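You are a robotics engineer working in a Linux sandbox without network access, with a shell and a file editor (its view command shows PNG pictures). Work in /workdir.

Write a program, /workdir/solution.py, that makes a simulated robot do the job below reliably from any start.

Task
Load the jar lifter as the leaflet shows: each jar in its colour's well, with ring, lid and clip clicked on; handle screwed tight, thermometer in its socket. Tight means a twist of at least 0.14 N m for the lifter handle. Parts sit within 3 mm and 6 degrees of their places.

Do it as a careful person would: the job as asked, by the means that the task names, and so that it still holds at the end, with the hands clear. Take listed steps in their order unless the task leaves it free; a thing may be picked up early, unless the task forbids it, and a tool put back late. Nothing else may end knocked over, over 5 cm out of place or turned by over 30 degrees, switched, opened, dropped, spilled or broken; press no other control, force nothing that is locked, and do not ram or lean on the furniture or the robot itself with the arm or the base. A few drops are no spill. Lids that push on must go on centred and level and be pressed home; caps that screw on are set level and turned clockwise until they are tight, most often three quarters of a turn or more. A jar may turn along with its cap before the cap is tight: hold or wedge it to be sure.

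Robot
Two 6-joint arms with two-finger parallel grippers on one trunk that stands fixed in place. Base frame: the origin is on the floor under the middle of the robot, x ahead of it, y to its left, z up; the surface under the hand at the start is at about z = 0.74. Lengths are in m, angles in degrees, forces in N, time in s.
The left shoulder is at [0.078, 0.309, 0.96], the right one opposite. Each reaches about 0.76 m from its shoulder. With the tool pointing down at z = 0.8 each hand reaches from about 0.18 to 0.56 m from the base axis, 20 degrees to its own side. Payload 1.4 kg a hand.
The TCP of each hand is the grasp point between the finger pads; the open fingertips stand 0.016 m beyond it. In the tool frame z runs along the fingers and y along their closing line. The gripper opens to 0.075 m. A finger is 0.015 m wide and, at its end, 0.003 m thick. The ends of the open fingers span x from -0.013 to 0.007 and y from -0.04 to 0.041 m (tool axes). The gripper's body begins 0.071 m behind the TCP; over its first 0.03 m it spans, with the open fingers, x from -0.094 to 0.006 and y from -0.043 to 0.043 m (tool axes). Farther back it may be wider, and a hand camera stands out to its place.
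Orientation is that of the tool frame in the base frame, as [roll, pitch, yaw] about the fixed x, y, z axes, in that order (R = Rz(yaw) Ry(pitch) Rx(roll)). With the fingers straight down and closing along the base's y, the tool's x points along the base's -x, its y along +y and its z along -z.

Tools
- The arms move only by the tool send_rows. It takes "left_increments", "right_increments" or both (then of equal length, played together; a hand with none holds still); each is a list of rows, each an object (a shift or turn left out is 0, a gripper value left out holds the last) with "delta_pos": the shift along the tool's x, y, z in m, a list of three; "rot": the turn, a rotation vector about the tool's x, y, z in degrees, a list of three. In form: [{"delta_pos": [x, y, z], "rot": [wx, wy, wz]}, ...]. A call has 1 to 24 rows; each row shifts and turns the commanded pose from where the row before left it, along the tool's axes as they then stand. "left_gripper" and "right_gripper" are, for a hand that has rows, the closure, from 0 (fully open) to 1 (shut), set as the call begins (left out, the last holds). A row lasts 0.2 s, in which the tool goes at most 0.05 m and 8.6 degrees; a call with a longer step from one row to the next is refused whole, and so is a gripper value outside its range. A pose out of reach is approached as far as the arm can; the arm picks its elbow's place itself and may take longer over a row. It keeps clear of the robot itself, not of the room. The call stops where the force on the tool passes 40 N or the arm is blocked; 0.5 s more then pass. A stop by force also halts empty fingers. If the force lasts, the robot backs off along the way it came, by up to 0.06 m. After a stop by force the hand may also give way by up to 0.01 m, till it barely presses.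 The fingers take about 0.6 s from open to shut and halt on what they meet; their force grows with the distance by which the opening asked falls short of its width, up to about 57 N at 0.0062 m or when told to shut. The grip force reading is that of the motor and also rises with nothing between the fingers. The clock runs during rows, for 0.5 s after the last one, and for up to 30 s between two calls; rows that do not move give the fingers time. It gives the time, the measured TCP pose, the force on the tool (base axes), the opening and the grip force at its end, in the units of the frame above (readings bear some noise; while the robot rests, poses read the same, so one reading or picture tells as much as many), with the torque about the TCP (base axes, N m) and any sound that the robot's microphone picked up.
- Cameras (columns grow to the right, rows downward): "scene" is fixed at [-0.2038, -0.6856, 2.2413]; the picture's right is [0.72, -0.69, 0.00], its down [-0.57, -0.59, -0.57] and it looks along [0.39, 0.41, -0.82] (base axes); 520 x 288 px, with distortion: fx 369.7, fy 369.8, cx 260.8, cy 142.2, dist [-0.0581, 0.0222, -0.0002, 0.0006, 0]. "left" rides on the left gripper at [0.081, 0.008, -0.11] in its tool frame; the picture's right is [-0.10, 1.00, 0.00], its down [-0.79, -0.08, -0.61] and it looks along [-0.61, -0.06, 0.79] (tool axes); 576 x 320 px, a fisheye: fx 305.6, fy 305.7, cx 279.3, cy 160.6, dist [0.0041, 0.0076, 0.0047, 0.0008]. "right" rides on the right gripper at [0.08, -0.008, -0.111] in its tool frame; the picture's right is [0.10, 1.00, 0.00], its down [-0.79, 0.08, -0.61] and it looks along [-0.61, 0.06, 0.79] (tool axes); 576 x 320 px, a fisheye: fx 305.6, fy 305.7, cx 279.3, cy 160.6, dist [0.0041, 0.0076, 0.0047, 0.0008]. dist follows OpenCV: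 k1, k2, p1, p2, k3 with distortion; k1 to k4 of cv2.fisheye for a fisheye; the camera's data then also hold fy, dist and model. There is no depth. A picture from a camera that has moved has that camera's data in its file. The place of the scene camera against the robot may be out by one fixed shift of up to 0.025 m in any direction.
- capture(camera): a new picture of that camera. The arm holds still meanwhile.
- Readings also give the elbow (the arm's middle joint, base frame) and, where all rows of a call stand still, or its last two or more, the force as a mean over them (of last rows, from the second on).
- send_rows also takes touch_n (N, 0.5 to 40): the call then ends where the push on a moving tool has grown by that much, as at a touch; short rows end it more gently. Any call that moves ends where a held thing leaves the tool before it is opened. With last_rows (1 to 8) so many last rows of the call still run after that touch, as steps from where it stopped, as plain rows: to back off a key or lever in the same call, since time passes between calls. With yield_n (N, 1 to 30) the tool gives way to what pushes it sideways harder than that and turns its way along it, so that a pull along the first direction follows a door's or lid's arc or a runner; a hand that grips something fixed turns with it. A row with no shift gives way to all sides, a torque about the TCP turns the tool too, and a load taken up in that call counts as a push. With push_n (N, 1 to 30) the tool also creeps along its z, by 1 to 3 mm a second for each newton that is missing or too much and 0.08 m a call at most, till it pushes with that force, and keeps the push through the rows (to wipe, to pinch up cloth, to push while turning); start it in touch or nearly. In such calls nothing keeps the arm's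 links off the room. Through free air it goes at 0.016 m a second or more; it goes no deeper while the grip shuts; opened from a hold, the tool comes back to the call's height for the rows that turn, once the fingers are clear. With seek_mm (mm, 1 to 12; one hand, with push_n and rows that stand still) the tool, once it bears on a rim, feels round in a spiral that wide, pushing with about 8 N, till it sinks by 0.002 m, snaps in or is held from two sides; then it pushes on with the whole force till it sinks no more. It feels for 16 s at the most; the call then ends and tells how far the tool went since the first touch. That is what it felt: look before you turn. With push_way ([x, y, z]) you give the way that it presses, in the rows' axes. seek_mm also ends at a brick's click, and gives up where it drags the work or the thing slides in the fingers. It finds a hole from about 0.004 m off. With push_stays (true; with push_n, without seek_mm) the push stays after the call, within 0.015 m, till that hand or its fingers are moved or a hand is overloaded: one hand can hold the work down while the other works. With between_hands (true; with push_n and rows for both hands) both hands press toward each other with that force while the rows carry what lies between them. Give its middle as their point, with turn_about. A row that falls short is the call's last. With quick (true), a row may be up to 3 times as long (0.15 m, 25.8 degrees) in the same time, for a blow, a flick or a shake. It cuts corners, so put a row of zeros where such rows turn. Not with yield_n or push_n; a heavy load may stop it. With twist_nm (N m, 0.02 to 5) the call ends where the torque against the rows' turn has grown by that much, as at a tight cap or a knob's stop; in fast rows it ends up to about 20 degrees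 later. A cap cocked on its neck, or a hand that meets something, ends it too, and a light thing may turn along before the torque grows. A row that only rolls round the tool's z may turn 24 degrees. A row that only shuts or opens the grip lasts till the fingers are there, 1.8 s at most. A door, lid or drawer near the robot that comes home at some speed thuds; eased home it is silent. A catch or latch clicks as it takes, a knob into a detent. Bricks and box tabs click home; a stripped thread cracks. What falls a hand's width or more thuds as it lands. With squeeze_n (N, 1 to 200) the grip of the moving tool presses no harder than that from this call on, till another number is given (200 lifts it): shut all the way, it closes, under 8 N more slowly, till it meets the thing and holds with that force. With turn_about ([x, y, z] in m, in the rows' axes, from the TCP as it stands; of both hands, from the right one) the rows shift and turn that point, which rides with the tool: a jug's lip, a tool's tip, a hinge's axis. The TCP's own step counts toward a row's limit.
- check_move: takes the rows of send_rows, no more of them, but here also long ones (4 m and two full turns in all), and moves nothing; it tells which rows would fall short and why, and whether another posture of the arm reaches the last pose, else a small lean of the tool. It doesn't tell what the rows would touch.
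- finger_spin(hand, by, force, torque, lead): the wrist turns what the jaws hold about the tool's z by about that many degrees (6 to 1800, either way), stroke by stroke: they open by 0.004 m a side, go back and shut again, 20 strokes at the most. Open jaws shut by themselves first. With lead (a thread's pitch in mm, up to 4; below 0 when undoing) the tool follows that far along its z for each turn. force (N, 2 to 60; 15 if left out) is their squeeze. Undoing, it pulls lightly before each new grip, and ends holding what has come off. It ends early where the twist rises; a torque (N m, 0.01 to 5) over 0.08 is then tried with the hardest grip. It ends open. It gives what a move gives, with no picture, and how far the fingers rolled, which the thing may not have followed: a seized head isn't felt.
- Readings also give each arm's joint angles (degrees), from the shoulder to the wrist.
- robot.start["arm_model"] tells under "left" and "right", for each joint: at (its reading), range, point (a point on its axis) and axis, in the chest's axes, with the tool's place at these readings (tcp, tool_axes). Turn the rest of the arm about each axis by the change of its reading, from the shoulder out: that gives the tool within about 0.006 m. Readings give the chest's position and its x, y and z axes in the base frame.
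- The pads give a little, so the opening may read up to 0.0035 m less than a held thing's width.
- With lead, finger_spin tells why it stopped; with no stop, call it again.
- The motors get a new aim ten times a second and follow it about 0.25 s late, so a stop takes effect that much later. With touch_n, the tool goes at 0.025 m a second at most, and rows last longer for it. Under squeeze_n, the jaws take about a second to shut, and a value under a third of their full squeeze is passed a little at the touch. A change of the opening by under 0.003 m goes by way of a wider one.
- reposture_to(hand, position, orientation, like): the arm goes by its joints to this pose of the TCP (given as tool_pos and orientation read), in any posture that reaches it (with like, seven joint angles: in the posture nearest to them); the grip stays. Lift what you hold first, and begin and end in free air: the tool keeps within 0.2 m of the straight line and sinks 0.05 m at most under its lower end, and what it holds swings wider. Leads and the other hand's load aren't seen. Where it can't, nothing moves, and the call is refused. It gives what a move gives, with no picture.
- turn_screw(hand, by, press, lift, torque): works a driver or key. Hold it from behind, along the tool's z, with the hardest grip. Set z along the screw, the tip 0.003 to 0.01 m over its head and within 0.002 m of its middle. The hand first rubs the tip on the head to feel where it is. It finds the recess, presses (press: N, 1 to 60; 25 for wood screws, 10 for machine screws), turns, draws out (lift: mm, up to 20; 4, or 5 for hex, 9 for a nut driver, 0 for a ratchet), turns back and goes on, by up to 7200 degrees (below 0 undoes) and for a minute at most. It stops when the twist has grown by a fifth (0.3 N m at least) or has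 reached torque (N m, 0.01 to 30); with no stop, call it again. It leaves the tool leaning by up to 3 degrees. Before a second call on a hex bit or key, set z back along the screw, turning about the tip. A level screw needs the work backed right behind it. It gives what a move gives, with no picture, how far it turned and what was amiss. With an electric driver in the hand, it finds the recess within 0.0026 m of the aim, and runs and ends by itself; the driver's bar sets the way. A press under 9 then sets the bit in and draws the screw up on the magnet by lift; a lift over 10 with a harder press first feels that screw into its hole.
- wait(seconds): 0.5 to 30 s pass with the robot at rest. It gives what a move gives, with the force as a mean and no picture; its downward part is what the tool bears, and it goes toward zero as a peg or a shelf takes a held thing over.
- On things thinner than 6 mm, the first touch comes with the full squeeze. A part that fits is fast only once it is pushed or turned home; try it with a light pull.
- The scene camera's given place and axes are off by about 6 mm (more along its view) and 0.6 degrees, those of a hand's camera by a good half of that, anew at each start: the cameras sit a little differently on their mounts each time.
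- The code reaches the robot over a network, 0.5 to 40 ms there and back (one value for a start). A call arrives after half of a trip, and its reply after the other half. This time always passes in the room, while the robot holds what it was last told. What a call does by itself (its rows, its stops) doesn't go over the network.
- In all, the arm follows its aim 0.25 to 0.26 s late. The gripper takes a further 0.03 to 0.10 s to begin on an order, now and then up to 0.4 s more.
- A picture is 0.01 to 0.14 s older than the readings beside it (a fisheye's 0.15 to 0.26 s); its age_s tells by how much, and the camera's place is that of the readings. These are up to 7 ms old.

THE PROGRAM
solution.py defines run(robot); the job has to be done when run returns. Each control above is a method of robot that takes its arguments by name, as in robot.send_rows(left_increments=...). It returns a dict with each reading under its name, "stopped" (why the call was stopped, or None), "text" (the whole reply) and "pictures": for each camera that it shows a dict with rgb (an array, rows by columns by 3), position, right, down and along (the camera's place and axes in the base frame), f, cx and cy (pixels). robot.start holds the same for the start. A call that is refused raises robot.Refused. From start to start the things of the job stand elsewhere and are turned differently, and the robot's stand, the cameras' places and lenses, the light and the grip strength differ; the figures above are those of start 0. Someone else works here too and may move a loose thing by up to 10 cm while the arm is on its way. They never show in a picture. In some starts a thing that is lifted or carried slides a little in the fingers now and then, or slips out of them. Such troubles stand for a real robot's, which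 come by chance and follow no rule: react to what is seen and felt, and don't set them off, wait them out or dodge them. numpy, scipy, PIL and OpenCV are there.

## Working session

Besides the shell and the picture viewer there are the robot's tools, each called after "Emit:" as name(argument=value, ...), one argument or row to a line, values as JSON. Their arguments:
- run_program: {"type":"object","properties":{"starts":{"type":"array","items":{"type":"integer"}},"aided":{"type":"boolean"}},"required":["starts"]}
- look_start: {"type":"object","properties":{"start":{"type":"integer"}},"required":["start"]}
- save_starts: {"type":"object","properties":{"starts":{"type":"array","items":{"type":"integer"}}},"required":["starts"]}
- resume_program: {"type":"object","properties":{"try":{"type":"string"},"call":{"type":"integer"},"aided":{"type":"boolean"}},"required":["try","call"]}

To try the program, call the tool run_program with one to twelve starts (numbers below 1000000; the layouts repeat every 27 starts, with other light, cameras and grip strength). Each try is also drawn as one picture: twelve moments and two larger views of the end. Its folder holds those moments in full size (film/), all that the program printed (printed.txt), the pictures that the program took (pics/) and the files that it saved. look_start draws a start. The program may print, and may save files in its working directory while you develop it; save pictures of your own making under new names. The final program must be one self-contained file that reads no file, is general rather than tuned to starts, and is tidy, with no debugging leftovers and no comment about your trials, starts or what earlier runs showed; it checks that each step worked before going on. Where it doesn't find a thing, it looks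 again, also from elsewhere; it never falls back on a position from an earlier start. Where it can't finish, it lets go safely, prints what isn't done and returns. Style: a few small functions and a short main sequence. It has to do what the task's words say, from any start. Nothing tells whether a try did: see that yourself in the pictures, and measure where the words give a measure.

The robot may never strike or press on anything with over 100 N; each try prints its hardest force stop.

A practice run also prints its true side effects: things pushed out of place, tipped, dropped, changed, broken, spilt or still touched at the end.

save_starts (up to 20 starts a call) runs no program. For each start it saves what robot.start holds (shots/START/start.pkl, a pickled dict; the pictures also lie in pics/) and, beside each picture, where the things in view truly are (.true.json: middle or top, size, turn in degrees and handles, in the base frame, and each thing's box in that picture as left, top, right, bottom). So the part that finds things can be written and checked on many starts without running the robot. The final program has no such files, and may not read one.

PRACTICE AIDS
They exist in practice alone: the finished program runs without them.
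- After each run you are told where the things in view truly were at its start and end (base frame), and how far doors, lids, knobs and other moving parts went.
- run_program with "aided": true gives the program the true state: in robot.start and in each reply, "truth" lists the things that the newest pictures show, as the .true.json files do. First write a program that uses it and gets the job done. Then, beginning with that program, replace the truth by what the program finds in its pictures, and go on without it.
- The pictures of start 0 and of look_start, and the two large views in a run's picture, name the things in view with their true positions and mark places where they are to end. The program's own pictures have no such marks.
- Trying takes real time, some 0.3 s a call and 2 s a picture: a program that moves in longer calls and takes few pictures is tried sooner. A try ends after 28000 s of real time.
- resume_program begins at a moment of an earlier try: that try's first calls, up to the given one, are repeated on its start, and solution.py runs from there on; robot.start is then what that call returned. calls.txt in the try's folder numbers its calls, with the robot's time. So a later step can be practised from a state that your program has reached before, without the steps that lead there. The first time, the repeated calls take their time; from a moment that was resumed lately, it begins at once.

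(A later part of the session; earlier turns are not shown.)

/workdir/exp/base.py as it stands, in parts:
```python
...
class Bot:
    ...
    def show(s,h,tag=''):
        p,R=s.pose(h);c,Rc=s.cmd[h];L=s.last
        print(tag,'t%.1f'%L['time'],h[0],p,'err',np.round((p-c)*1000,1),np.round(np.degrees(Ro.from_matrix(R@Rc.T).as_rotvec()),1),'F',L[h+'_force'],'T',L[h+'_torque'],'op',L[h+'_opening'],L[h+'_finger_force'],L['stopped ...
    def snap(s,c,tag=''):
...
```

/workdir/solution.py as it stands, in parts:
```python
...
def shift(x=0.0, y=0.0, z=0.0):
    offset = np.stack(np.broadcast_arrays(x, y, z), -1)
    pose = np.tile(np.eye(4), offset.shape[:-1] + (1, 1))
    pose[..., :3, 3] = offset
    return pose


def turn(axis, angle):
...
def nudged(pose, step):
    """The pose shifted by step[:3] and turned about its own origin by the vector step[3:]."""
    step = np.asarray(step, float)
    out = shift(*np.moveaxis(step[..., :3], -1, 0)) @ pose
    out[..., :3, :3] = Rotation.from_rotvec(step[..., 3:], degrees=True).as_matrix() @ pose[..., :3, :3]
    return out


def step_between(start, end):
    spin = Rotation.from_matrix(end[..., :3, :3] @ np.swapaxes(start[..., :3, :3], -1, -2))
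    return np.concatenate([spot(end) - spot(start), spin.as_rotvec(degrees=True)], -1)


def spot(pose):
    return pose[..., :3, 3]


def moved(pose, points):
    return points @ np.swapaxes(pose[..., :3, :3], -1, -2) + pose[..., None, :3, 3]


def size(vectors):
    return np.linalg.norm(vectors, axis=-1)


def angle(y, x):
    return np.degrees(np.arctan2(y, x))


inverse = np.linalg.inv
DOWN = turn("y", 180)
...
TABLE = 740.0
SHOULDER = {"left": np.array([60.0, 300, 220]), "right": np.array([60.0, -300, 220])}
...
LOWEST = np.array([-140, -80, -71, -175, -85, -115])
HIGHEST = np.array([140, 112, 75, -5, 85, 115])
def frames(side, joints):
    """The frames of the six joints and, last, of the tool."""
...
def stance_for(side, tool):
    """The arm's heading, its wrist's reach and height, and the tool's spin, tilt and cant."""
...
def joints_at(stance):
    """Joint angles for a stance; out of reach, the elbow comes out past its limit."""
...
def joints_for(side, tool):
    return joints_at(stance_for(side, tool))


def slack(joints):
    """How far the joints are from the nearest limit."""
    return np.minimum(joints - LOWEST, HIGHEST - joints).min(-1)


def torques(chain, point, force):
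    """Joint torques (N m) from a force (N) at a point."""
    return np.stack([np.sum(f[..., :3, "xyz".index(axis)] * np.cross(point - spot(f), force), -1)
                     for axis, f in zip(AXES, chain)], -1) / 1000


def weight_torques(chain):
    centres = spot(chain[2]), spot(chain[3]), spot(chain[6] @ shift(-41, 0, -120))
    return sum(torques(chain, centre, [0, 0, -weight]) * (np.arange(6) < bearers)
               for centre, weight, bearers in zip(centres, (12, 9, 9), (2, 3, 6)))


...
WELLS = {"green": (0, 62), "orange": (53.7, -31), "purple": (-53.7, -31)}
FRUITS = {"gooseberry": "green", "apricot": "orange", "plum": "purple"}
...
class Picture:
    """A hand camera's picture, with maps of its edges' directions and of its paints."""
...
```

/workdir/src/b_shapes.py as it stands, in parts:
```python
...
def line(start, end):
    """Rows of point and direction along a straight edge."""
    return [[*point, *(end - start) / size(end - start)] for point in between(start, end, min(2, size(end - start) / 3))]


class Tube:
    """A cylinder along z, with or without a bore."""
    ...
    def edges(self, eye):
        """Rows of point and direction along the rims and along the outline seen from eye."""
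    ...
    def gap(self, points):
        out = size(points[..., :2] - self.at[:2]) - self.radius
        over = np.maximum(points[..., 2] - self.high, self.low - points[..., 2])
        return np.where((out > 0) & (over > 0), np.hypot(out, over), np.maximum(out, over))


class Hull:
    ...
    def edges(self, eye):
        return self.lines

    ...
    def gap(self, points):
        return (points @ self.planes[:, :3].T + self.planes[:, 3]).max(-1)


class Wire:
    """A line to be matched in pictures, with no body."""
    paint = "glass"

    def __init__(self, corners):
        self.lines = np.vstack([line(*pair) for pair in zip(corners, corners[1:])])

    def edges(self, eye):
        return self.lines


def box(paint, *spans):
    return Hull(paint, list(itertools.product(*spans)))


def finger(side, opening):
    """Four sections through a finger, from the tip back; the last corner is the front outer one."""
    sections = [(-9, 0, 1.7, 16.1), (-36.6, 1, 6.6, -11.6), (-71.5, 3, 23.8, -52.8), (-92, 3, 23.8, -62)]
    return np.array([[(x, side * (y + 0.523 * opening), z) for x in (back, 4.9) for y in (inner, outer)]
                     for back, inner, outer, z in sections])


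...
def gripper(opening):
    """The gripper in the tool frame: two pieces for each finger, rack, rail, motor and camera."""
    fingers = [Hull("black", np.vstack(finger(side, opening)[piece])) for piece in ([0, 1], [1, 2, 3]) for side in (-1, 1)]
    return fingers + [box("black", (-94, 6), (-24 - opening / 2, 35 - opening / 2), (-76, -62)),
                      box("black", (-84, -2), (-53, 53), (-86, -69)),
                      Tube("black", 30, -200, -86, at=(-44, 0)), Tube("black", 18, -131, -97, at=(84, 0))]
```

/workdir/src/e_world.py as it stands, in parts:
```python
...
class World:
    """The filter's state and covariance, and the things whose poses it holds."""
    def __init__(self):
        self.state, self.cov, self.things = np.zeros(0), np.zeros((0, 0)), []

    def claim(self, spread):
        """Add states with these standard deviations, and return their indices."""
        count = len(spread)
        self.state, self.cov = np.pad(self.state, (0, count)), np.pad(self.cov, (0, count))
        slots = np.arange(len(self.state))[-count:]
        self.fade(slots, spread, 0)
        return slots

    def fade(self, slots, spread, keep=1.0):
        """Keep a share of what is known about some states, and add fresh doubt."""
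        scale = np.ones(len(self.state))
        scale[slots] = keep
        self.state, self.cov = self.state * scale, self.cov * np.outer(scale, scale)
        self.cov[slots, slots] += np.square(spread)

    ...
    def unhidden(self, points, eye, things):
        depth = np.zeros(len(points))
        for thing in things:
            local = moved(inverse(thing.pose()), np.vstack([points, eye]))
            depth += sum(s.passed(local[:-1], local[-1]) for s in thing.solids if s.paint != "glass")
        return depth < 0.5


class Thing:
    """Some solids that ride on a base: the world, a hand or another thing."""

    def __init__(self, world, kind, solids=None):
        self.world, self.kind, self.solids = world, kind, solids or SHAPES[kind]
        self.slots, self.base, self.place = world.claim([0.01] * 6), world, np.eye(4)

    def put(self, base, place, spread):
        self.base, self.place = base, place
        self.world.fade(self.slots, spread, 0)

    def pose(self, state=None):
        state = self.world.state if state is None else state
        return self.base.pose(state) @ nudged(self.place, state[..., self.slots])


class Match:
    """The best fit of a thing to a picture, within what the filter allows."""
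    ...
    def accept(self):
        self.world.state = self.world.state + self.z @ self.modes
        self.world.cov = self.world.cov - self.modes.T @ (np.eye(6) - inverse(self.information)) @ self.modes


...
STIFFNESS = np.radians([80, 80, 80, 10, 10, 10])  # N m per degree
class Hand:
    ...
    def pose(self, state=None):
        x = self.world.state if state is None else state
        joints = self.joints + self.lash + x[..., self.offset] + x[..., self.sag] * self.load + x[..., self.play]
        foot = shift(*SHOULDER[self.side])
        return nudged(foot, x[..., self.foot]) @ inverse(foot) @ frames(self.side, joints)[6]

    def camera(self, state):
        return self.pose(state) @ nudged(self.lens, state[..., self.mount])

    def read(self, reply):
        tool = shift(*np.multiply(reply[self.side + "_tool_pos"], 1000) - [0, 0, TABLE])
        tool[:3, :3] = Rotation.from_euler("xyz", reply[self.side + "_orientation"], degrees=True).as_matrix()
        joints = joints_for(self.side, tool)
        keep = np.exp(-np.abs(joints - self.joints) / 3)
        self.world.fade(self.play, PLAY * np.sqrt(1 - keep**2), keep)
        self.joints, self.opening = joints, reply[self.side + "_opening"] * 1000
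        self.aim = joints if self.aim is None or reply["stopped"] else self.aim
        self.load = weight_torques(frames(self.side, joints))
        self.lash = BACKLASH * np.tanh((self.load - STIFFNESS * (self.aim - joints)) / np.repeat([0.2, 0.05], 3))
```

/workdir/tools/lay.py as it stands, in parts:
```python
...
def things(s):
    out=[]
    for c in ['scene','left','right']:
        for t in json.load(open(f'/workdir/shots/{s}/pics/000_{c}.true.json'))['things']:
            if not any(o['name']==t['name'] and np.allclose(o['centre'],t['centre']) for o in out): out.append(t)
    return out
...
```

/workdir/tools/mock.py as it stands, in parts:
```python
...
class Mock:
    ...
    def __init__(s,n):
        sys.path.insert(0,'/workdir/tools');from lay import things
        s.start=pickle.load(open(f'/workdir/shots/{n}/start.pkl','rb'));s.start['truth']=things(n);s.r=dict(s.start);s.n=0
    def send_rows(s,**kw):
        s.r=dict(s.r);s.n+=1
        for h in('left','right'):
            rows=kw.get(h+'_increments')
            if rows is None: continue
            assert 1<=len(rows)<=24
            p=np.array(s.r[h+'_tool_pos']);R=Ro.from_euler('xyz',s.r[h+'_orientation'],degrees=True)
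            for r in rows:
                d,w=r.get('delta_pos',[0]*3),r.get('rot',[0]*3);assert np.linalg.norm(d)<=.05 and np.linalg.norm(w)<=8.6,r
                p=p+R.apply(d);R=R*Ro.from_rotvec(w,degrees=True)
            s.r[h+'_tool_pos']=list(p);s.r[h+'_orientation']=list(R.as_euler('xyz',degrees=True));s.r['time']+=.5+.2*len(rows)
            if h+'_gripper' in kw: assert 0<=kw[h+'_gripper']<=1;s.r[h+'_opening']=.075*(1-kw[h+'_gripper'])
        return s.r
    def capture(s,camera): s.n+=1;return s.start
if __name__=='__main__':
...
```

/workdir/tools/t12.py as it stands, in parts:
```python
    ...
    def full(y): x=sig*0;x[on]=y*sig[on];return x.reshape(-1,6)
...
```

View /workdir/view/a.png

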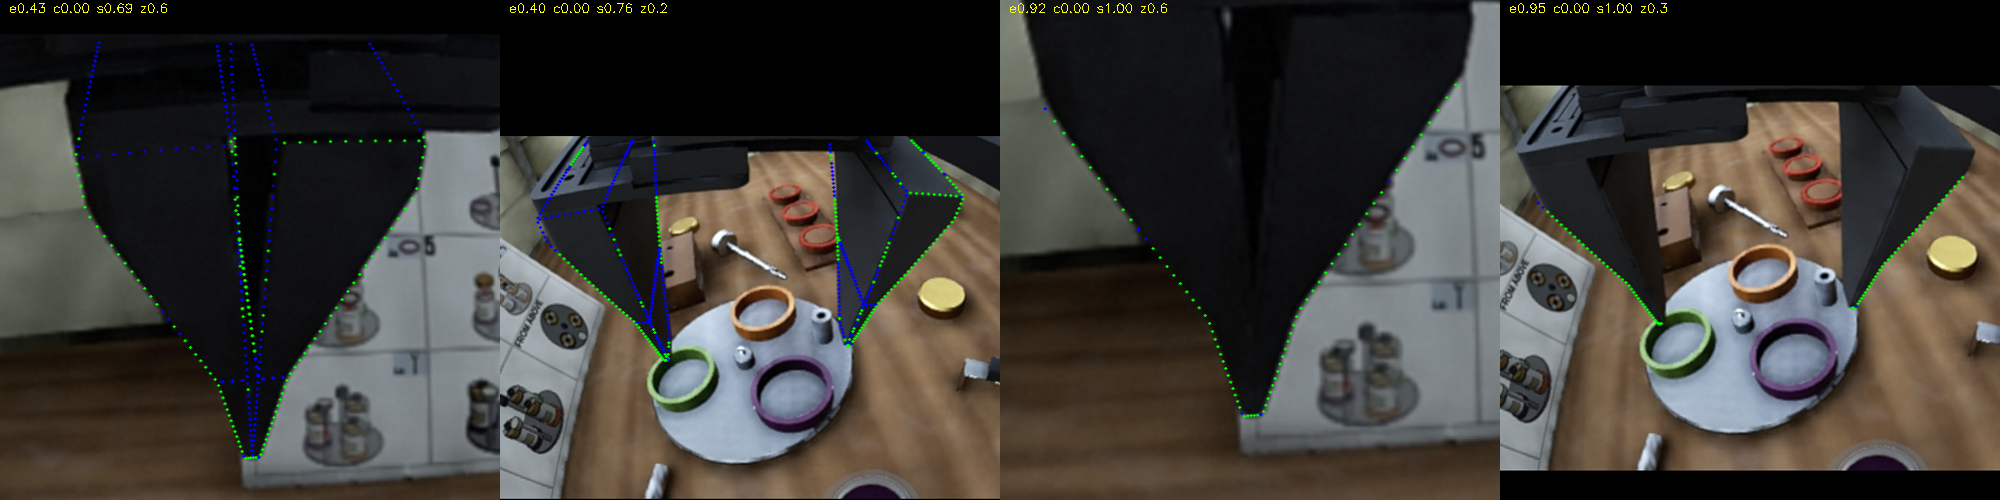

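```bash
cd /workdir && python3 - <<'E'
import re
s=open('src/e_world.py').read()
s=s.replace('''        return depth < 0.5

''','''        return depth < 0.5

    def gaps(self, points, skip=()):
        """How far each point is from the table and from the things."""
        gaps = points[..., 2].copy()
        for thing in self.things:
            pose = thing.pose()
            near = size(points - spot(pose)) < thing.extent + 70
            if thing not in skip and near.any():
                local = moved(inverse(pose), points[near])
                gaps[near] = np.min([gaps[near], *(solid.gap(local) for solid in thing.solids)], 0)
        return gaps

''')
s=s.replace('''        self.slots, self.base, self.place = world.claim([0.01] * 6), world, np.eye(4)

    def put(self, base, place, spread):
        self.base, self.place = base, place
        self.world.fade(self.slots, spread, 0)
''','''        self.skin = np.vstack([solid.skin for solid in self.solids])
        self.slots, self.extent = world.claim([0.01] * 6), size(self.skin).max()

    def put(self, base, pose, spread, pivot=None):
        """Set it on a base; the spread is along and about the base's axes, at a pivot."""
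        place = inverse(base.pose()) @ pose
        self.base, self.pivot = base, shift(*spot(place if pivot is None else inverse(base.pose()) @ pivot))
        self.place = inverse(self.pivot) @ place
        self.world.fade(self.slots, spread, 0)
        return self
''')
s=s.replace("nudged(self.place, state[..., self.slots])","nudged(self.pivot, state[..., self.slots]) @ self.place")
s=s.replace("self.state, self.cov, self.things = np.zeros(0), np.zeros((0, 0)), []","self.state, self.cov, self.things, self.arms = np.zeros(0), np.zeros((0, 0)), [], []")
s=s.replace('''        joints = self.joints + self.lash + x[..., self.offset] + x[..., self.sag] * self.load + x[..., self.play]
        foot = shift(*SHOULDER[self.side])
        return nudged(foot, x[..., self.foot]) @ inverse(foot) @ frames(self.side, joints)[6]
''','''        joints = self.joints + self.lash + x[..., self.offset] + x[..., self.sag] * self.load + x[..., self.play]
        return self.footing(x) @ frames(self.side, joints)[6]

    def footing(self, state):
        foot = shift(*SHOULDER[self.side])
        return nudged(foot, state[..., self.foot]) @ inverse(foot)

    def error_at(self, joints):
        x = self.world.state
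        return x[self.offset] + x[self.sag] * weight_torques(frames(self.side, joints))

    def frames_at(self, joints):
        return self.footing(self.world.state) @ np.array(frames(self.side, joints + self.error_at(joints)))

    def joints_to(self, tool):
        joints = joints_for(self.side, inverse(self.footing(self.world.state)) @ tool)
        return joints - self.error_at(joints)
''')
open('src/e_world.py','w').write(s)
s=open('src/b_shapes.py').read()
s=s.replace('''        self.lines = np.vstack([line(*pair) for pair in zip(corners, corners[1:])])
''','''        self.skin, self.lines = corners, np.vstack([line(*pair) for pair in zip(corners, corners[1:])])
''')
s=s.rstrip()+'''


def thinned(points, spacing):
    return points[np.unique((points / spacing).round(), axis=0, return_index=True)[1]]


@functools.cache
def probes(opening):
    """Points all over the gripper, closest together at the fingertips."""
    solids = gripper(opening)
    points = np.vstack([s.edges(np.ones(3))[:, :3] for s in solids] + [s.skin for s in solids])
    tips = [finger(side, opening)[0] for side in (-1, 1)]
    return np.vstack([*tips, thinned(points[points[:, 2] > -15], 7), thinned(points[points[:, 2] <= -15], 18)])


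'''
s=s.replace('''Tube("black", 18, -131, -97, at=(84, 0))]''','''Tube("black", 18, -131, -97, at=(84, 0)),
                      box("black", (-20, 84), (-15, 15), (-135, -115))]''').replace("rack, rail, motor and camera","rack, rail, motor, camera and bracket")
open('src/b_shapes.py','w').write(s)
E
cat > src/f_arms.py <<'E'

# ----------------------------------------------------------------------------------------- arms

BAND = np.array([0.3, 0.75, 0.3, 0.4, 0.3, 0.3])  # friction lets each joint trail its aim by so much
SCATTER = np.array([0.07, 0.15, 0.3, 0.25, 0.15, 0.1])  # and stops it so unevenly
SUBSETS = np.array(list(itertools.product((0, 1), repeat=6))[1:])


class Setback(Exception):
    """A step did not work; it may be tried again."""


def links(chain):
    """Points along the forearm and the wrist."""
    elbow, wrist = spot(chain[2] @ shift(60, 0, 60)), spot(chain[3])
    return np.stack([*np.linspace(elbow, wrist, 6), spot(chain[4]), spot(chain[5] @ shift(40))], -2)


class Arm(Hand):
    def __init__(self, robot, world, side):
        super().__init__(world, side)
        self.robot, self.held, self.droop = robot, None, np.zeros(6)
        self.read(robot.start)
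        self.body, self.fingers = (Thing(world, kind, gripper(75)).put(self, self.pose(), 0.01) for kind in ("hand", "fingers"))
        self.home = shift(200, 500 * self.sign, 260) @ turn("z", 55 * self.sign) @ DOWN
        world.arms.append(self)
        world.things.append(self.body)

    @property
    def other(self):
        return next(arm for arm in self.world.arms if arm is not self)

    def send(self, path=(), opening=None, **options):
        """Play a path of joint aims as rows, and come to rest."""
        aims = [self.aim]
        for aim in path:
            step = step_between(*frames(self.side, np.array([aims[-1], aim]))[6])
            aims += list(np.linspace(aims[-1], aim, 2 + int(max(size(step[:3]) / 40, size(step[3:]) / 7)))[1:])
        tools = frames(self.side, np.array(aims + aims[-1:] * 2))[6]
        rows = [{"delta_pos": (step[:3] / 1000).tolist(), "rot": step[3:].tolist()}
                for step in step_between(np.eye(4), inverse(tools[:-1]) @ tools[1:])]
        if opening is not None:
            options[self.side + "_gripper"] = float(np.clip(1 - opening / 75, 0, 1))
        self.aim = aims[-1]
        for first in range(0, len(rows), 24):
            self.reply = self.robot.send_rows(**{self.side + "_increments": rows[first:first + 24]}, **options)
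            self.read(self.reply)
            self.body.solids = gripper(round(self.opening))
            if self.reply["stopped"]:
                return False
        return True

    def grip(self, opening, squeeze=200):
        self.send([self.aim] * 5, opening, squeeze_n=squeeze)

    def follow(self, path, free=True, **options):
        """Lead the joints along a path, ahead of their friction; in free air, learn how they droop."""
        ways = np.sign(np.diff([self.joints, *path], axis=0).round(3))
        if not self.send(path + self.droop + BAND * ways, **options) and free:
            raise Setback(f"the {self.side} arm was stopped: {self.reply['stopped']}")
        if free:
            self.droop = (self.droop + 0.6 * (path[-1] - self.joints)).clip(-3, 3)

    def glide(self, goal, pace=8, **options):
        """Move the tool in a straight line, by so many mm a row."""
        step = step_between(self.pose(), goal)
        shares = np.linspace(0, 1, 2 + int(size(step * [1, 1, 1, 2, 2, 2]) / pace))
        path = self.joints_to(nudged(self.pose(), shares[:, None] * step))
        self.follow((path[1:] - path[0] + self.joints).clip(LOWEST - 1, HIGHEST + 1), **options)

    def settle(self, goal, allowed, point=np.eye(4), tries=10):
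        """Twitch as few joints as will do, until a point on the tool is as near its goal as allowed."""
        for _ in range(tries):
            error = step_between(self.pose() @ point, goal @ point) / allowed
            if size(error) < 1:
                return True
            here = self.frames_at(self.joints + np.eye(7, 6, -1))[6] @ point
            slopes = step_between(here[0], here[1:]) / allowed
            steps = error @ np.linalg.pinv(SUBSETS[:, :, None] * slopes)
            cost = size(error - steps @ slopes) ** 2 + SUBSETS @ (SCATTER * size(slopes)) ** 2 + size(steps / 5) ** 2
            self.follow([(self.joints + steps[cost.argmin()]).clip(LOWEST - 1, HIGHEST + 1)])
        return False

    def push(self, force, point):
        """The joint aims that make the arm bear on a point with a force, without moving."""
        turning = torques(self.frames_at(self.joints), point, force) / STIFFNESS
        return self.joints + self.droop + turning + BAND * np.tanh(2 * turning / BAND)

    def room(self, joints, opening, skip=()):
        """The clearance to spare at these joint angles, for the arm and for what it holds."""
        chain, points = self.frames_at(joints), probes(round(opening))
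        margins = 1 + 0.04 * (16 - points[:, 2])
        if self.held and self.held not in skip:
            load = moved(inverse(self.pose()) @ self.held.pose(), thinned(self.held.skin, 8))
            points, margins = np.vstack([points, load]), np.append(margins, np.ones(len(load)))
        points, margins = np.concatenate([moved(chain[6], points), links(chain)], -2), np.append(margins, [42] * 8)
        room = (self.world.gaps(points, (self.body, self.held, *skip)) - margins).min(-1)
        if self.other.body in skip:
            return room
        apart = size(points[..., None, :] - links(self.other.frames_at(self.other.joints))).min(-1)
        return np.minimum(room, (apart - margins - 45).min(-1))

    def strain(self, tools, opening, skip=()):
        """How awkward each tool pose is: infinite where it is out of reach or collides."""
        joints = self.joints_to(tools)
        cost, able = np.full(tools.shape[:-2], np.inf), slack(joints) > 0
        room = self.room(joints[able], opening, skip)
        cost[able] = np.where(room > 0, np.exp(-room.clip(0) / 3) + np.exp(-slack(joints[able]) / 5), np.inf)
        return cost

    def route(self, goal, opening):
        """The joint path with the most room, out of several that rise, draw in and cross over."""
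        ends = stance_for(self.side, frames(self.side, np.array([self.joints, self.joints_to(goal)]))[6])
        best, most = None, -3.0
        for rise, reach in itertools.product((None, 0, 40, 90, 150, 220), (512, 400, 280)):
            over = ends.copy()
            if rise is not None:
                over[:, 2] = min(ends[:, 2].max() + rise, 440)
                over[:, 1] = np.minimum(over[:, 1], min(reach, np.sqrt(514**2 - over[0, 2] ** 2)))
            corners = [ends[0], *over, ends[1]]
            path = joints_at(np.vstack([ends[0]] + [np.linspace(a, b, 1 + int(np.ceil(size((b - a) / [2.5, 20, 20, 6, 4, 4]))))[1:]
                                                    for a, b in zip(corners, corners[1:])]))
            if slack(path).min() < min(0, *slack(path[[0, -1]])) - 0.5:
                continue
            room, steps = self.room(path, opening), 2 * np.arange(len(path))
            spare = (room - np.minimum(room[0] + steps, room[-1] + steps[::-1]).clip(None, 18)).min()
            if spare > most:
                best, most = path, spare
            if most > -0.5:
                break
        return best

    def travel(self, goal, opening=None):
        path = self.route(goal, max(self.opening, opening or 0))
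        if path is None:
            raise Setback(f"the {self.side} arm finds no free way")
        self.follow(path[-max(1, len(path) - 1):], opening=opening)

    def picture(self):
        return Picture(self.robot.capture(camera=self.side)["pictures"][self.side], self)

    def fit_fingers(self, picture):
        """Learn from the fingers' outline how the camera sits on its mount."""
        self.fingers.solids = [Wire(np.vstack([f[0, 2], f[:3, 3]])) for f in (finger(s, self.opening) for s in (-1, 1))]
        sight(picture, self.fingers)

    def look(self, *things):
        """Take a picture, and tell for each thing whether it was where it should be."""
        picture = self.picture()
        return [sight(picture, thing) for thing in things]


def sight(picture, thing):
    match = Match(picture, thing)
    good = match.seen > 0.15 and match.edge > 0.36
    if good:
        match.accept()
    return good

E
cat > exp/dev.py <<'E'

# ---- dev tail
import pickle, sys, traceback, copyreg, time, gzip
np.set_printoptions(precision=1,suppress=True,linewidth=200,floatmode='fixed')
KIND={'jar lifter':'lifter','bottled plum jar':'plum','bottled apricot jar':'apricot','bottled gooseberry jar':'gooseberry','rubber ring':'ring','bottling lid':'lid','spring clip':'clip','lifter handle':'handle','bottling thermometer':'thermometer','ring board':'board','drilled block':'block'}
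def true_pose(t):
    c=np.array(t['centre'])*1000-[0,0,TABLE];k=KIND[t['name']]
    return shift(*c)@turn('z',t['yaw'])@turn('x',t['tilt'] if k in('handle','thermometer') and t['tilt']>60 else 0)@shift(z=-t['size'][2]*500)
def freeze(w):
    ids={id(o):i for i,o in enumerate([w]+w.arms+w.things)}
    A=[{k:(ids.get(id(v)) if k=='held' else v) for k,v in vars(a).items() if k not in('robot','world','body','fingers','reply')} for a in w.arms]
    T=[{k:(ids.get(id(v),0) if k=='base' else v) for k,v in vars(t).items() if k not in('world','solids','skin')} for t in w.things]
    return dict(state=w.state,cov=w.cov,arms=A,things=T)
class Spy:
    def __init__(s,robot):
        global SPY;SPY=s;s.r=robot;s.start=robot.start;s.Refused=robot.Refused;s.n=0;s.truth=robot.start.get('truth',[]);s.all=list(s.truth);s.w=None;s.t=0;s.log=[]
    def __getattr__(s,name):
        def call(**kw):
            r=getattr(s.r,name)(**kw);s.n+=1;s.t=r.get('time',s.t)
            if name=='capture':
                s.truth=r.get('truth') or [];s.all+=s.truth
                if s.w: pickle.dump(dict(freeze(s.w),cam=kw['camera'],pic=r['pictures'][kw['camera']],truth=s.truth),gzip.open('snap%04d.pkl'%s.n,'wb',1))
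            else:
                s.log.append((s.n,kw,{k:v for k,v in r.items() if k not in('pictures','truth')}))
                odd=[l for l in r['text'].split('\n') if not l.startswith(('left','right','chest','time'))]
                if odd or r['stopped']: say('  !!',r['stopped'],odd)
            return r
        return call
def say(*a): print('[%d %.0fs]'%(SPY.n,SPY.t),*a)
def terr(th,truth=None):
    T=[t for t in (truth or SPY.truth) if KIND.get(t['name'])==th.kind]
    if not T: return 'no truth'
    c=spot(th.pose()@shift(z=T[0]['size'][2]*500));t=min(T,key=lambda t:size(np.array(t['centre'])*1000-[0,0,TABLE]-c));p=np.array(t['centre'])*1000-[0,0,TABLE]
    return '%s est-true %s true %s tilt %s/%.1f yaw %s/%.0f'%(th.kind,c-p,p.round().astype(int),t['tilt'],np.degrees(np.arccos(min(1,th.pose()[2,2]))),t['yaw'],angle(*th.pose()[1::-1,0]))
def from_truth(w,spread=2.):
    TT=[]
    for t in SPY.all[::-1]:
        if t['name'] in KIND and not any(o['name']==t['name'] and np.allclose(o['centre'],t['centre'],atol=0.02) for o in TT): TT.append(t)
    for t in TT:
        k=KIND[t['name']];rod=k in('handle','thermometer');P=true_pose(t)
        if any(o.kind==k and size(spot(o.pose())-spot(P))<20 for o in w.things): continue
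        w.things.append(Thing(w,k).put(w,P,[.3,.3,.05,.02,.02,.4] if k=='lifter' else [spread,spread,1,1,1,1] if rod else [spread,spread,.1,.05,.05,1.5 if k in('clip','block','board') else .01],P@shift(z=100*rod)))
def run(robot):
    try: main(Spy(robot))
    except Exception: traceback.print_exc(file=sys.stdout)
    pickle.dump(SPY.log,open('log.pkl','wb'));say('cpu',time.process_time())
E
cat > exp/p1.py <<'E'
SURVEY=[((200,330,260),15,-3),((420,400,280),10,12),((520,250,260),-5,22),((480,80,260),-15,23),((280,130,260),-25,-3)]
GRIPS={**{f:(58,4,56) for f in FRUITS},'ring':(2.5,13,56),'lid':(8,11,53),'clip':(33,12,15)}
def grasps(kind):
    h,d,_=GRIPS[kind];tilts=np.arange(-10,46,5.)
    G=shift(z=h)@turn('z',np.arange(0,360,180 if kind=='clip' else 15))[:,None]@turn('y',-tilts)@DOWN@shift(2,0,-d)
    low=moved(G,finger(1,0)[0])[...,2].min(-1);floor={'ring':-1,'lid':2.5,'clip':27.5}.get(kind,0)
    return shift(z=(floor-low).clip(0))@G,(tilts/40)**2
def view(arm,target,dist,yaw,tilt):
    R=turn('z',yaw)@turn('y',-tilt)@DOWN
    return shift(*target)@R@shift(0,0,-dist)
def setup(robot,survey=True):
    w=World();robot.w=w;A=[Arm(robot,w,s) for s in SHOULDER];from_truth(w);L=next(t for t in w.things if t.kind=='lifter')
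    for a in A: a.travel(a.home)
    for a in A:
        s=a.sign
        for i,((x,y,z),yaw,tilt) in enumerate(SURVEY):
            a.travel(shift(x,y*s,z)@turn('z',yaw*s)@turn('y',-tilt)@DOWN,0);p=a.picture();from_truth(w)
            if i in(1,2): a.fit_fingers(p)
            if i>2: sight(p,L)
        c=spot(L.pose());hd=angle(*(c-SHOULDER[a.side])[1::-1]);t0=np.clip((size((c-SHOULDER[a.side])[:2])-470)/4,0,30)
        for i,(d,yaw,tilt) in enumerate([(170,0,10),(120,40,8),(110,-40,8),(120,0,30),(80,0,3)]):
            T=view(a,c+[0,0,30],d,hd+yaw,t0+tilt)
            if np.isfinite(a.strain(T[None],75)[0]):
                a.travel(T,75);p=a.picture();sight(p,L)
                if i in(1,2): a.fit_fingers(p)
        a.travel(a.home)
    return w,A,L
def ease(a,pose,G,op,lift,skip=()):
    T=pose@G;skip=(a.other.body,*skip)
    return np.maximum(a.strain(T,op,skip),a.strain(shift(z=lift)@T,op,skip))
def pick(a,part,g,width,op=None,squeeze=200):
    op=op or width+14
    a.travel(shift(z=60)@part.pose()@g,op);say(a.look(part),terr(part))
    a.glide(shift(z=32 if part.kind in FRUITS else 15)@part.pose()@g);say(a.look(part),terr(part))
    a.glide(part.pose()@g,4);ok=a.settle(part.pose()@g,[1.3,1.3,.8,2,2,3]);say('settled',ok,step_between(a.pose(),part.pose()@g))
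    a.look(part);before=a.pose()
    a.grip(0,squeeze);say('gripped',a.opening,a.reply[a.side+'_finger_force'],step_between(before,a.pose()))
    rel=inverse(a.pose())@part.pose();rel[1,3]-=(rel@g)[1,3]
    part.put(a,a.pose()@rel,[1.5,.4,1.5,1.5,3,1.5],a.pose());a.held=part
    a.glide(shift(z=50)@a.pose(),5);say(a.look(part),terr(part),'inhand',a.world.state[part.slots],a.opening)
def rel(part,seat): return step_between(seat,part.pose())
def main(robot):
    w,A,L=setup(robot);jar=None
    for kinds,z,entry in((FRUITS,12,16),(['ring'],70.6,12),(['lid'],72,11),(['clip'],62,27)):
        opts=[]
        for part in [t for t in w.things if t.kind in kinds]:
            G,cost=grasps(part.kind);width=GRIPS[part.kind][2]
            base,local=(jar,shift(z=z)) if jar else (L,shift(*WELLS[FRUITS[part.kind]],z))
            for a in A:
                c=ease(a,part.pose(),G,width+14,60)+ease(a,base.pose()@local,G,width+8,entry+25).min(0)+cost
                if not jar: c=c+size(spot(base.pose()@local)-SHOULDER['right'])/100
                i=np.unravel_index(c.argmin(),c.shape);opts.append((c[i],a,part,G[i],base,local,i))
        c,a,part,g,base,local,i=min(opts,key=lambda o:o[0]);say('PLAN',part.kind,a.side,c,i)
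        if not np.isfinite(c): break
        pick(a,part,g,width,squeeze=20 if part.kind=='ring' else 200)
        inh=lambda:inverse(a.pose())@part.pose()
        S=turn('z',np.arange(0,360,180 if part.kind=='clip' else 10));c=ease(a,base.pose()@local,S@inverse(inh()),width+8,entry+25,(part,));spin=S[c.argmin()]
        seat=lambda up=0:base.pose()@local@spin@shift(z=up)
        a.travel(seat(entry+25)@inverse(inh()));T=[L]+([jar] if jar else [])+[part]
        say(a.look(*T),terr(part),rel(part,seat()))
        a.glide(seat(entry+3)@inverse(inh()),4)
        for k in range(8):
            if k: a.settle(seat(entry+3)@inverse(inh()),[.5,.5,1.5,1.5,1.5,3],inh(),1)
            b=rel(part,seat());s=a.look(*T);say(s,'pred',b,'seen',rel(part,seat()))
            if k>2 and size(rel(part,seat())[:2])<.6: break
        say(terr(part),'|',terr(base))
        for up in np.arange(entry-1,-6,-4):
            a.glide(seat(up)@inverse(inh()),1,free=False);say('down',up,rel(part,seat()),a.reply[a.side+'_mean force'])
        a.look(L);say(terr(part),rel(part,seat()))
        for F in (3,6,10,15,20,25) if jar else (3,):
            a.send(np.linspace(a.aim,a.push([0,0,-F],spot(part.pose())),4)[1:]);say('push',F,rel(part,seat()),a.reply[a.side+'_mean force'])
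        a.send(np.linspace(a.aim,a.joints+a.droop,4)[1:]);a.look(L);say(terr(part),rel(part,seat()))
        a.grip(width+10);a.held=None;part.put(base,base.pose()@local,[.7,.7,3 if jar else .2,1,1,.01]);a.glide(shift(z=45)@a.pose());say(a.look(*T),terr(part),'|',terr(base),rel(part,base.pose()@local))
        jar=jar or part;a.travel(a.home)
E
cat > mk <<'E'
#!/bin/sh
cd /workdir; cat src/[a-y]_*.py exp/dev.py "$@" > solution.py
E
chmod +x mk; python3 - <<'E'
s=open('/workdir/tools/mock.py').read()
s=s.replace("s.r=dict(s.start);s.n=0","s.r=dict(s.start,text='time');s.n=0;s.r['left_mean force']=s.r['right_mean force']=[0,0,0];s.r['stopped']=s.start['stopped']=None")
s=s.replace("def capture(s,camera): s.n+=1;return s.start","def capture(s,camera): s.n+=1;return dict(s.start,pictures={camera:dict(s.start['pictures'][camera],rgb=s.start['pictures'][camera]['rgb']*0+90)})")
open('/workdir/tools/mock.py','w').write(s)
E
./mk exp/p1.py; time python3 tools/mock.py 7 | cut -c1-170 | grep -v -e push -e down -e pred| tail -50
```

```text
[47 92s] PLAN apricot left 4.335645599403554 (np.int64(2), np.int64(2))
[50 0s] [np.False_] apricot est-true [0.0 0.0 0.0] true [337 199  41] tilt 0/0.0 yaw -91.0/-91
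[52 0s] [np.False_] apricot est-true [0.0 0.0 0.0] true [337 199  41] tilt 0/0.0 yaw -91.0/-91
[63 115s] settled False [ 3.2  0.6  5.1 -0.7 -1.3  1.3]
[65 117s] gripped 0.0 0.1 [-0.0  0.0  0.0  0.0  0.0 -0.0]
[67 0s] [np.False_] apricot est-true [-0.3 -1.9 56.4] true [337 199  41] tilt 0/1.0 yaw -91.0/-91 inhand [0.0 0.0 0.0 0.0 0.0 0.0] 0.0
[70 0s] [np.False_, np.False_] apricot est-true [ -33.7 -218.0   44.4] true [337 199  41] tilt 0/0.9 yaw -91.0/8 [-1.6  2.6 31.9  0.7  0.6  0.1]
[86 0s] apricot est-true [ -28.6 -219.7   38.8] true [337 199  41] tilt 0/0.9 yaw -91.0/8 | lifter est-true [0.0 0.0 0.0] true [346  25  21] tilt 0/0.0 yaw -102.0/-102
[93 0s] apricot est-true [ -31.7 -220.5    9.4] true [337 199  41] tilt 0/0.6 yaw -91.0/8 [ 0.9 -0.9 -3.1 -0.6 -0.1 -0.0]
[96 0s] apricot est-true [ -38.5 -211.0   -8.6] true [337 199  41] tilt 0/2.5 yaw -91.0/8 [ -6.8  10.7 -21.1   2.3   1.1  -0.1]
[99 0s] [np.False_, np.False_] apricot est-true [ -32.5 -220.1   12.5] true [337 199  41] tilt 0/0.0 yaw -91.0/-102 | lifter est-true [0.0 0.0 0.0] true [346  25  21] til
[101 168s] PLAN ring right 0.3045148574845948 (np.int64(3), np.int64(2))
[104 0s] [np.False_] ring est-true [0.0 0.0 0.0] true [ 377 -303   22] tilt 0/0.0 yaw -94.0/-94
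[106 0s] [np.False_] ring est-true [0.0 0.0 0.0] true [ 377 -303   22] tilt 0/0.0 yaw -94.0/-94
[117 189s] settled False [ 3.4 -2.9  5.4 -0.3 -1.5  1.3]
[119 191s] gripped 0.0 0.2 [-0.0  0.0  0.0 -0.0 -0.0  0.0]
[121 0s] [np.False_] ring est-true [ 2.3 -1.5 56.7] true [ 377 -303   22] tilt 0/1.0 yaw -94.0/-94 inhand [0.0 0.0 0.0 0.0 0.0 0.0] 0.0
[124 0s] [np.False_, np.False_, np.False_] ring est-true [-79.5 199.0  93.2] true [ 383 -217   22] tilt 0/0.5 yaw -94.0/89 [-1.1  3.1 30.6 -0.1  0.5  0.6]
[140 0s] ring est-true [-80.0 199.0  84.8] true [ 383 -217   22] tilt 0/0.8 yaw -94.0/92 | apricot est-true [ -32.5 -220.1   12.5] true [337 199  41] tilt 0/0.0 yaw -91.0
[146 0s] ring est-true [-77.4 191.4  50.2] true [ 383 -217   22] tilt 0/1.0 yaw -94.0/87 [  1.1  -4.6 -12.4  -0.9   0.3  -0.6]
[154 0s] ring est-true [-143.1  152.5 -124.0] true [ 383 -217   22] tilt 0/16.3 yaw -94.0/91 [ -65.2  -43.6 -186.5   -2.5   16.1    2.4]
[157 0s] [np.False_, np.False_, np.False_] ring est-true [-78.5 195.9  62.6] true [ 383 -217   22] tilt 0/0.0 yaw -94.0/-102 | apricot est-true [ -32.5 -220.1   12.5] tru
[160 251s] PLAN lid right 1.0057183046188292 (np.int64(21), np.int64(2))
[162 0s] [np.False_] lid est-true [0.0 0.0 0.0] true [ 399 -514    7] tilt 0/0.0 yaw 86.0/86
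[164 0s] [np.False_] lid est-true [0.0 0.0 0.0] true [ 399 -514    7] tilt 0/0.0 yaw 86.0/86
[175 270s] settled False [ 2.7 -2.6  7.3 -1.3 -1.0 -1.8]
[177 272s] gripped 0.0 0.2 [-0.0 -0.0  0.0 -0.0 -0.0 -0.0]
[179 0s] [np.False_] lid est-true [ 0.0  1.0 58.5] true [ 399 -514    7] tilt 0/1.0 yaw 86.0/86 inhand [0.0 0.0 0.0 0.0 0.0 0.0] 0.0
[182 0s] [np.False_, np.False_, np.False_] lid est-true [-220.7  -74.2  120.8] true [525  54   7] tilt 0/0.7 yaw 135.0/8 [-0.1  0.9 36.3  0.1 -0.7 -0.1]
[198 0s] lid est-true [-221.5  -72.4  105.1] true [525  54   7] tilt 0/0.9 yaw 135.0/9 | apricot est-true [ -32.5 -220.1   12.5] true [337 199  41] tilt 0/0.0 yaw -91.0/-
[203 0s] lid est-true [-221.6  -73.4   84.1] true [525  54   7] tilt 0/0.6 yaw 135.0/8 [-1.0  1.7 -0.4  0.5 -0.2  0.4]
[211 0s] lid est-true [-247.7 -151.3  -91.8] true [525  54   7] tilt 0/16.9 yaw 135.0/3 [ -27.4  -78.4 -176.0  -16.9    1.0   -4.4]
[214 0s] [np.False_, np.False_, np.False_] lid est-true [-220.5  -75.1   84.5] true [525  54   7] tilt 0/0.0 yaw 135.0/-102 | apricot est-true [ -32.5 -220.1   12.5] true
[216 329s] PLAN clip left 0.5679093146033013 (np.int64(1), np.int64(2))
[218 0s] [np.False_] clip est-true [0.0 0.0 0.0] true [369 381  19] tilt 0/0.0 yaw 176.0/176
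[220 0s] [np.False_] clip est-true [0.0 0.0 0.0] true [369 381  19] tilt 0/0.0 yaw 176.0/176
[231 349s] settled False [ 0.3  2.8  6.0 -0.1 -0.6 -0.0]
[233 350s] gripped 0.0 0.1 [-0.0  0.0 -0.0 -0.0 -0.0  0.0]
[235 0s] [np.False_] clip est-true [ 1.7 -1.6 57.0] true [369 381  19] tilt 0/0.8 yaw 176.0/176 inhand [0.0 0.0 0.0 0.0 0.0 0.0] 0.0
[238 0s] [np.False_, np.False_, np.False_] clip est-true [-210.8 -234.7  119.4] true [516 212  19] tilt 0/0.5 yaw 129.0/-102 [ 0.7 -1.4 45.4  0.5  0.0  0.0]
[254 0s] clip est-true [-218.6 -233.5  111.0] true [516 212  19] tilt 0/1.4 yaw 129.0/-111 | apricot est-true [ -32.5 -220.1   12.5] true [337 199  41] tilt 0/0.0 yaw -91
[267 0s] clip est-true [-219.6 -232.8   73.8] true [516 212  19] tilt 0/0.6 yaw 129.0/-112 [ -8.0   0.1  -0.2  -0.6  -0.2 -10.0]
[275 0s] clip est-true [-249.9 -140.7 -113.6] true [516 212  19] tilt 0/18.9 yaw 129.0/-111 [ -39.6   98.4 -186.6   18.3    4.8   -7.3]
[278 0s] [np.False_, np.False_, np.False_] clip est-true [-211.5 -233.1   74.0] true [516 212  19] tilt 0/0.0 yaw 129.0/-102 | apricot est-true [ -32.5 -220.1   12.5] tru
[281 443s] cpu 23.095635406
mock ok 281 442.5000000000007
real	0m13.769s
user	0m22.450s
sys	0m0.736s
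```

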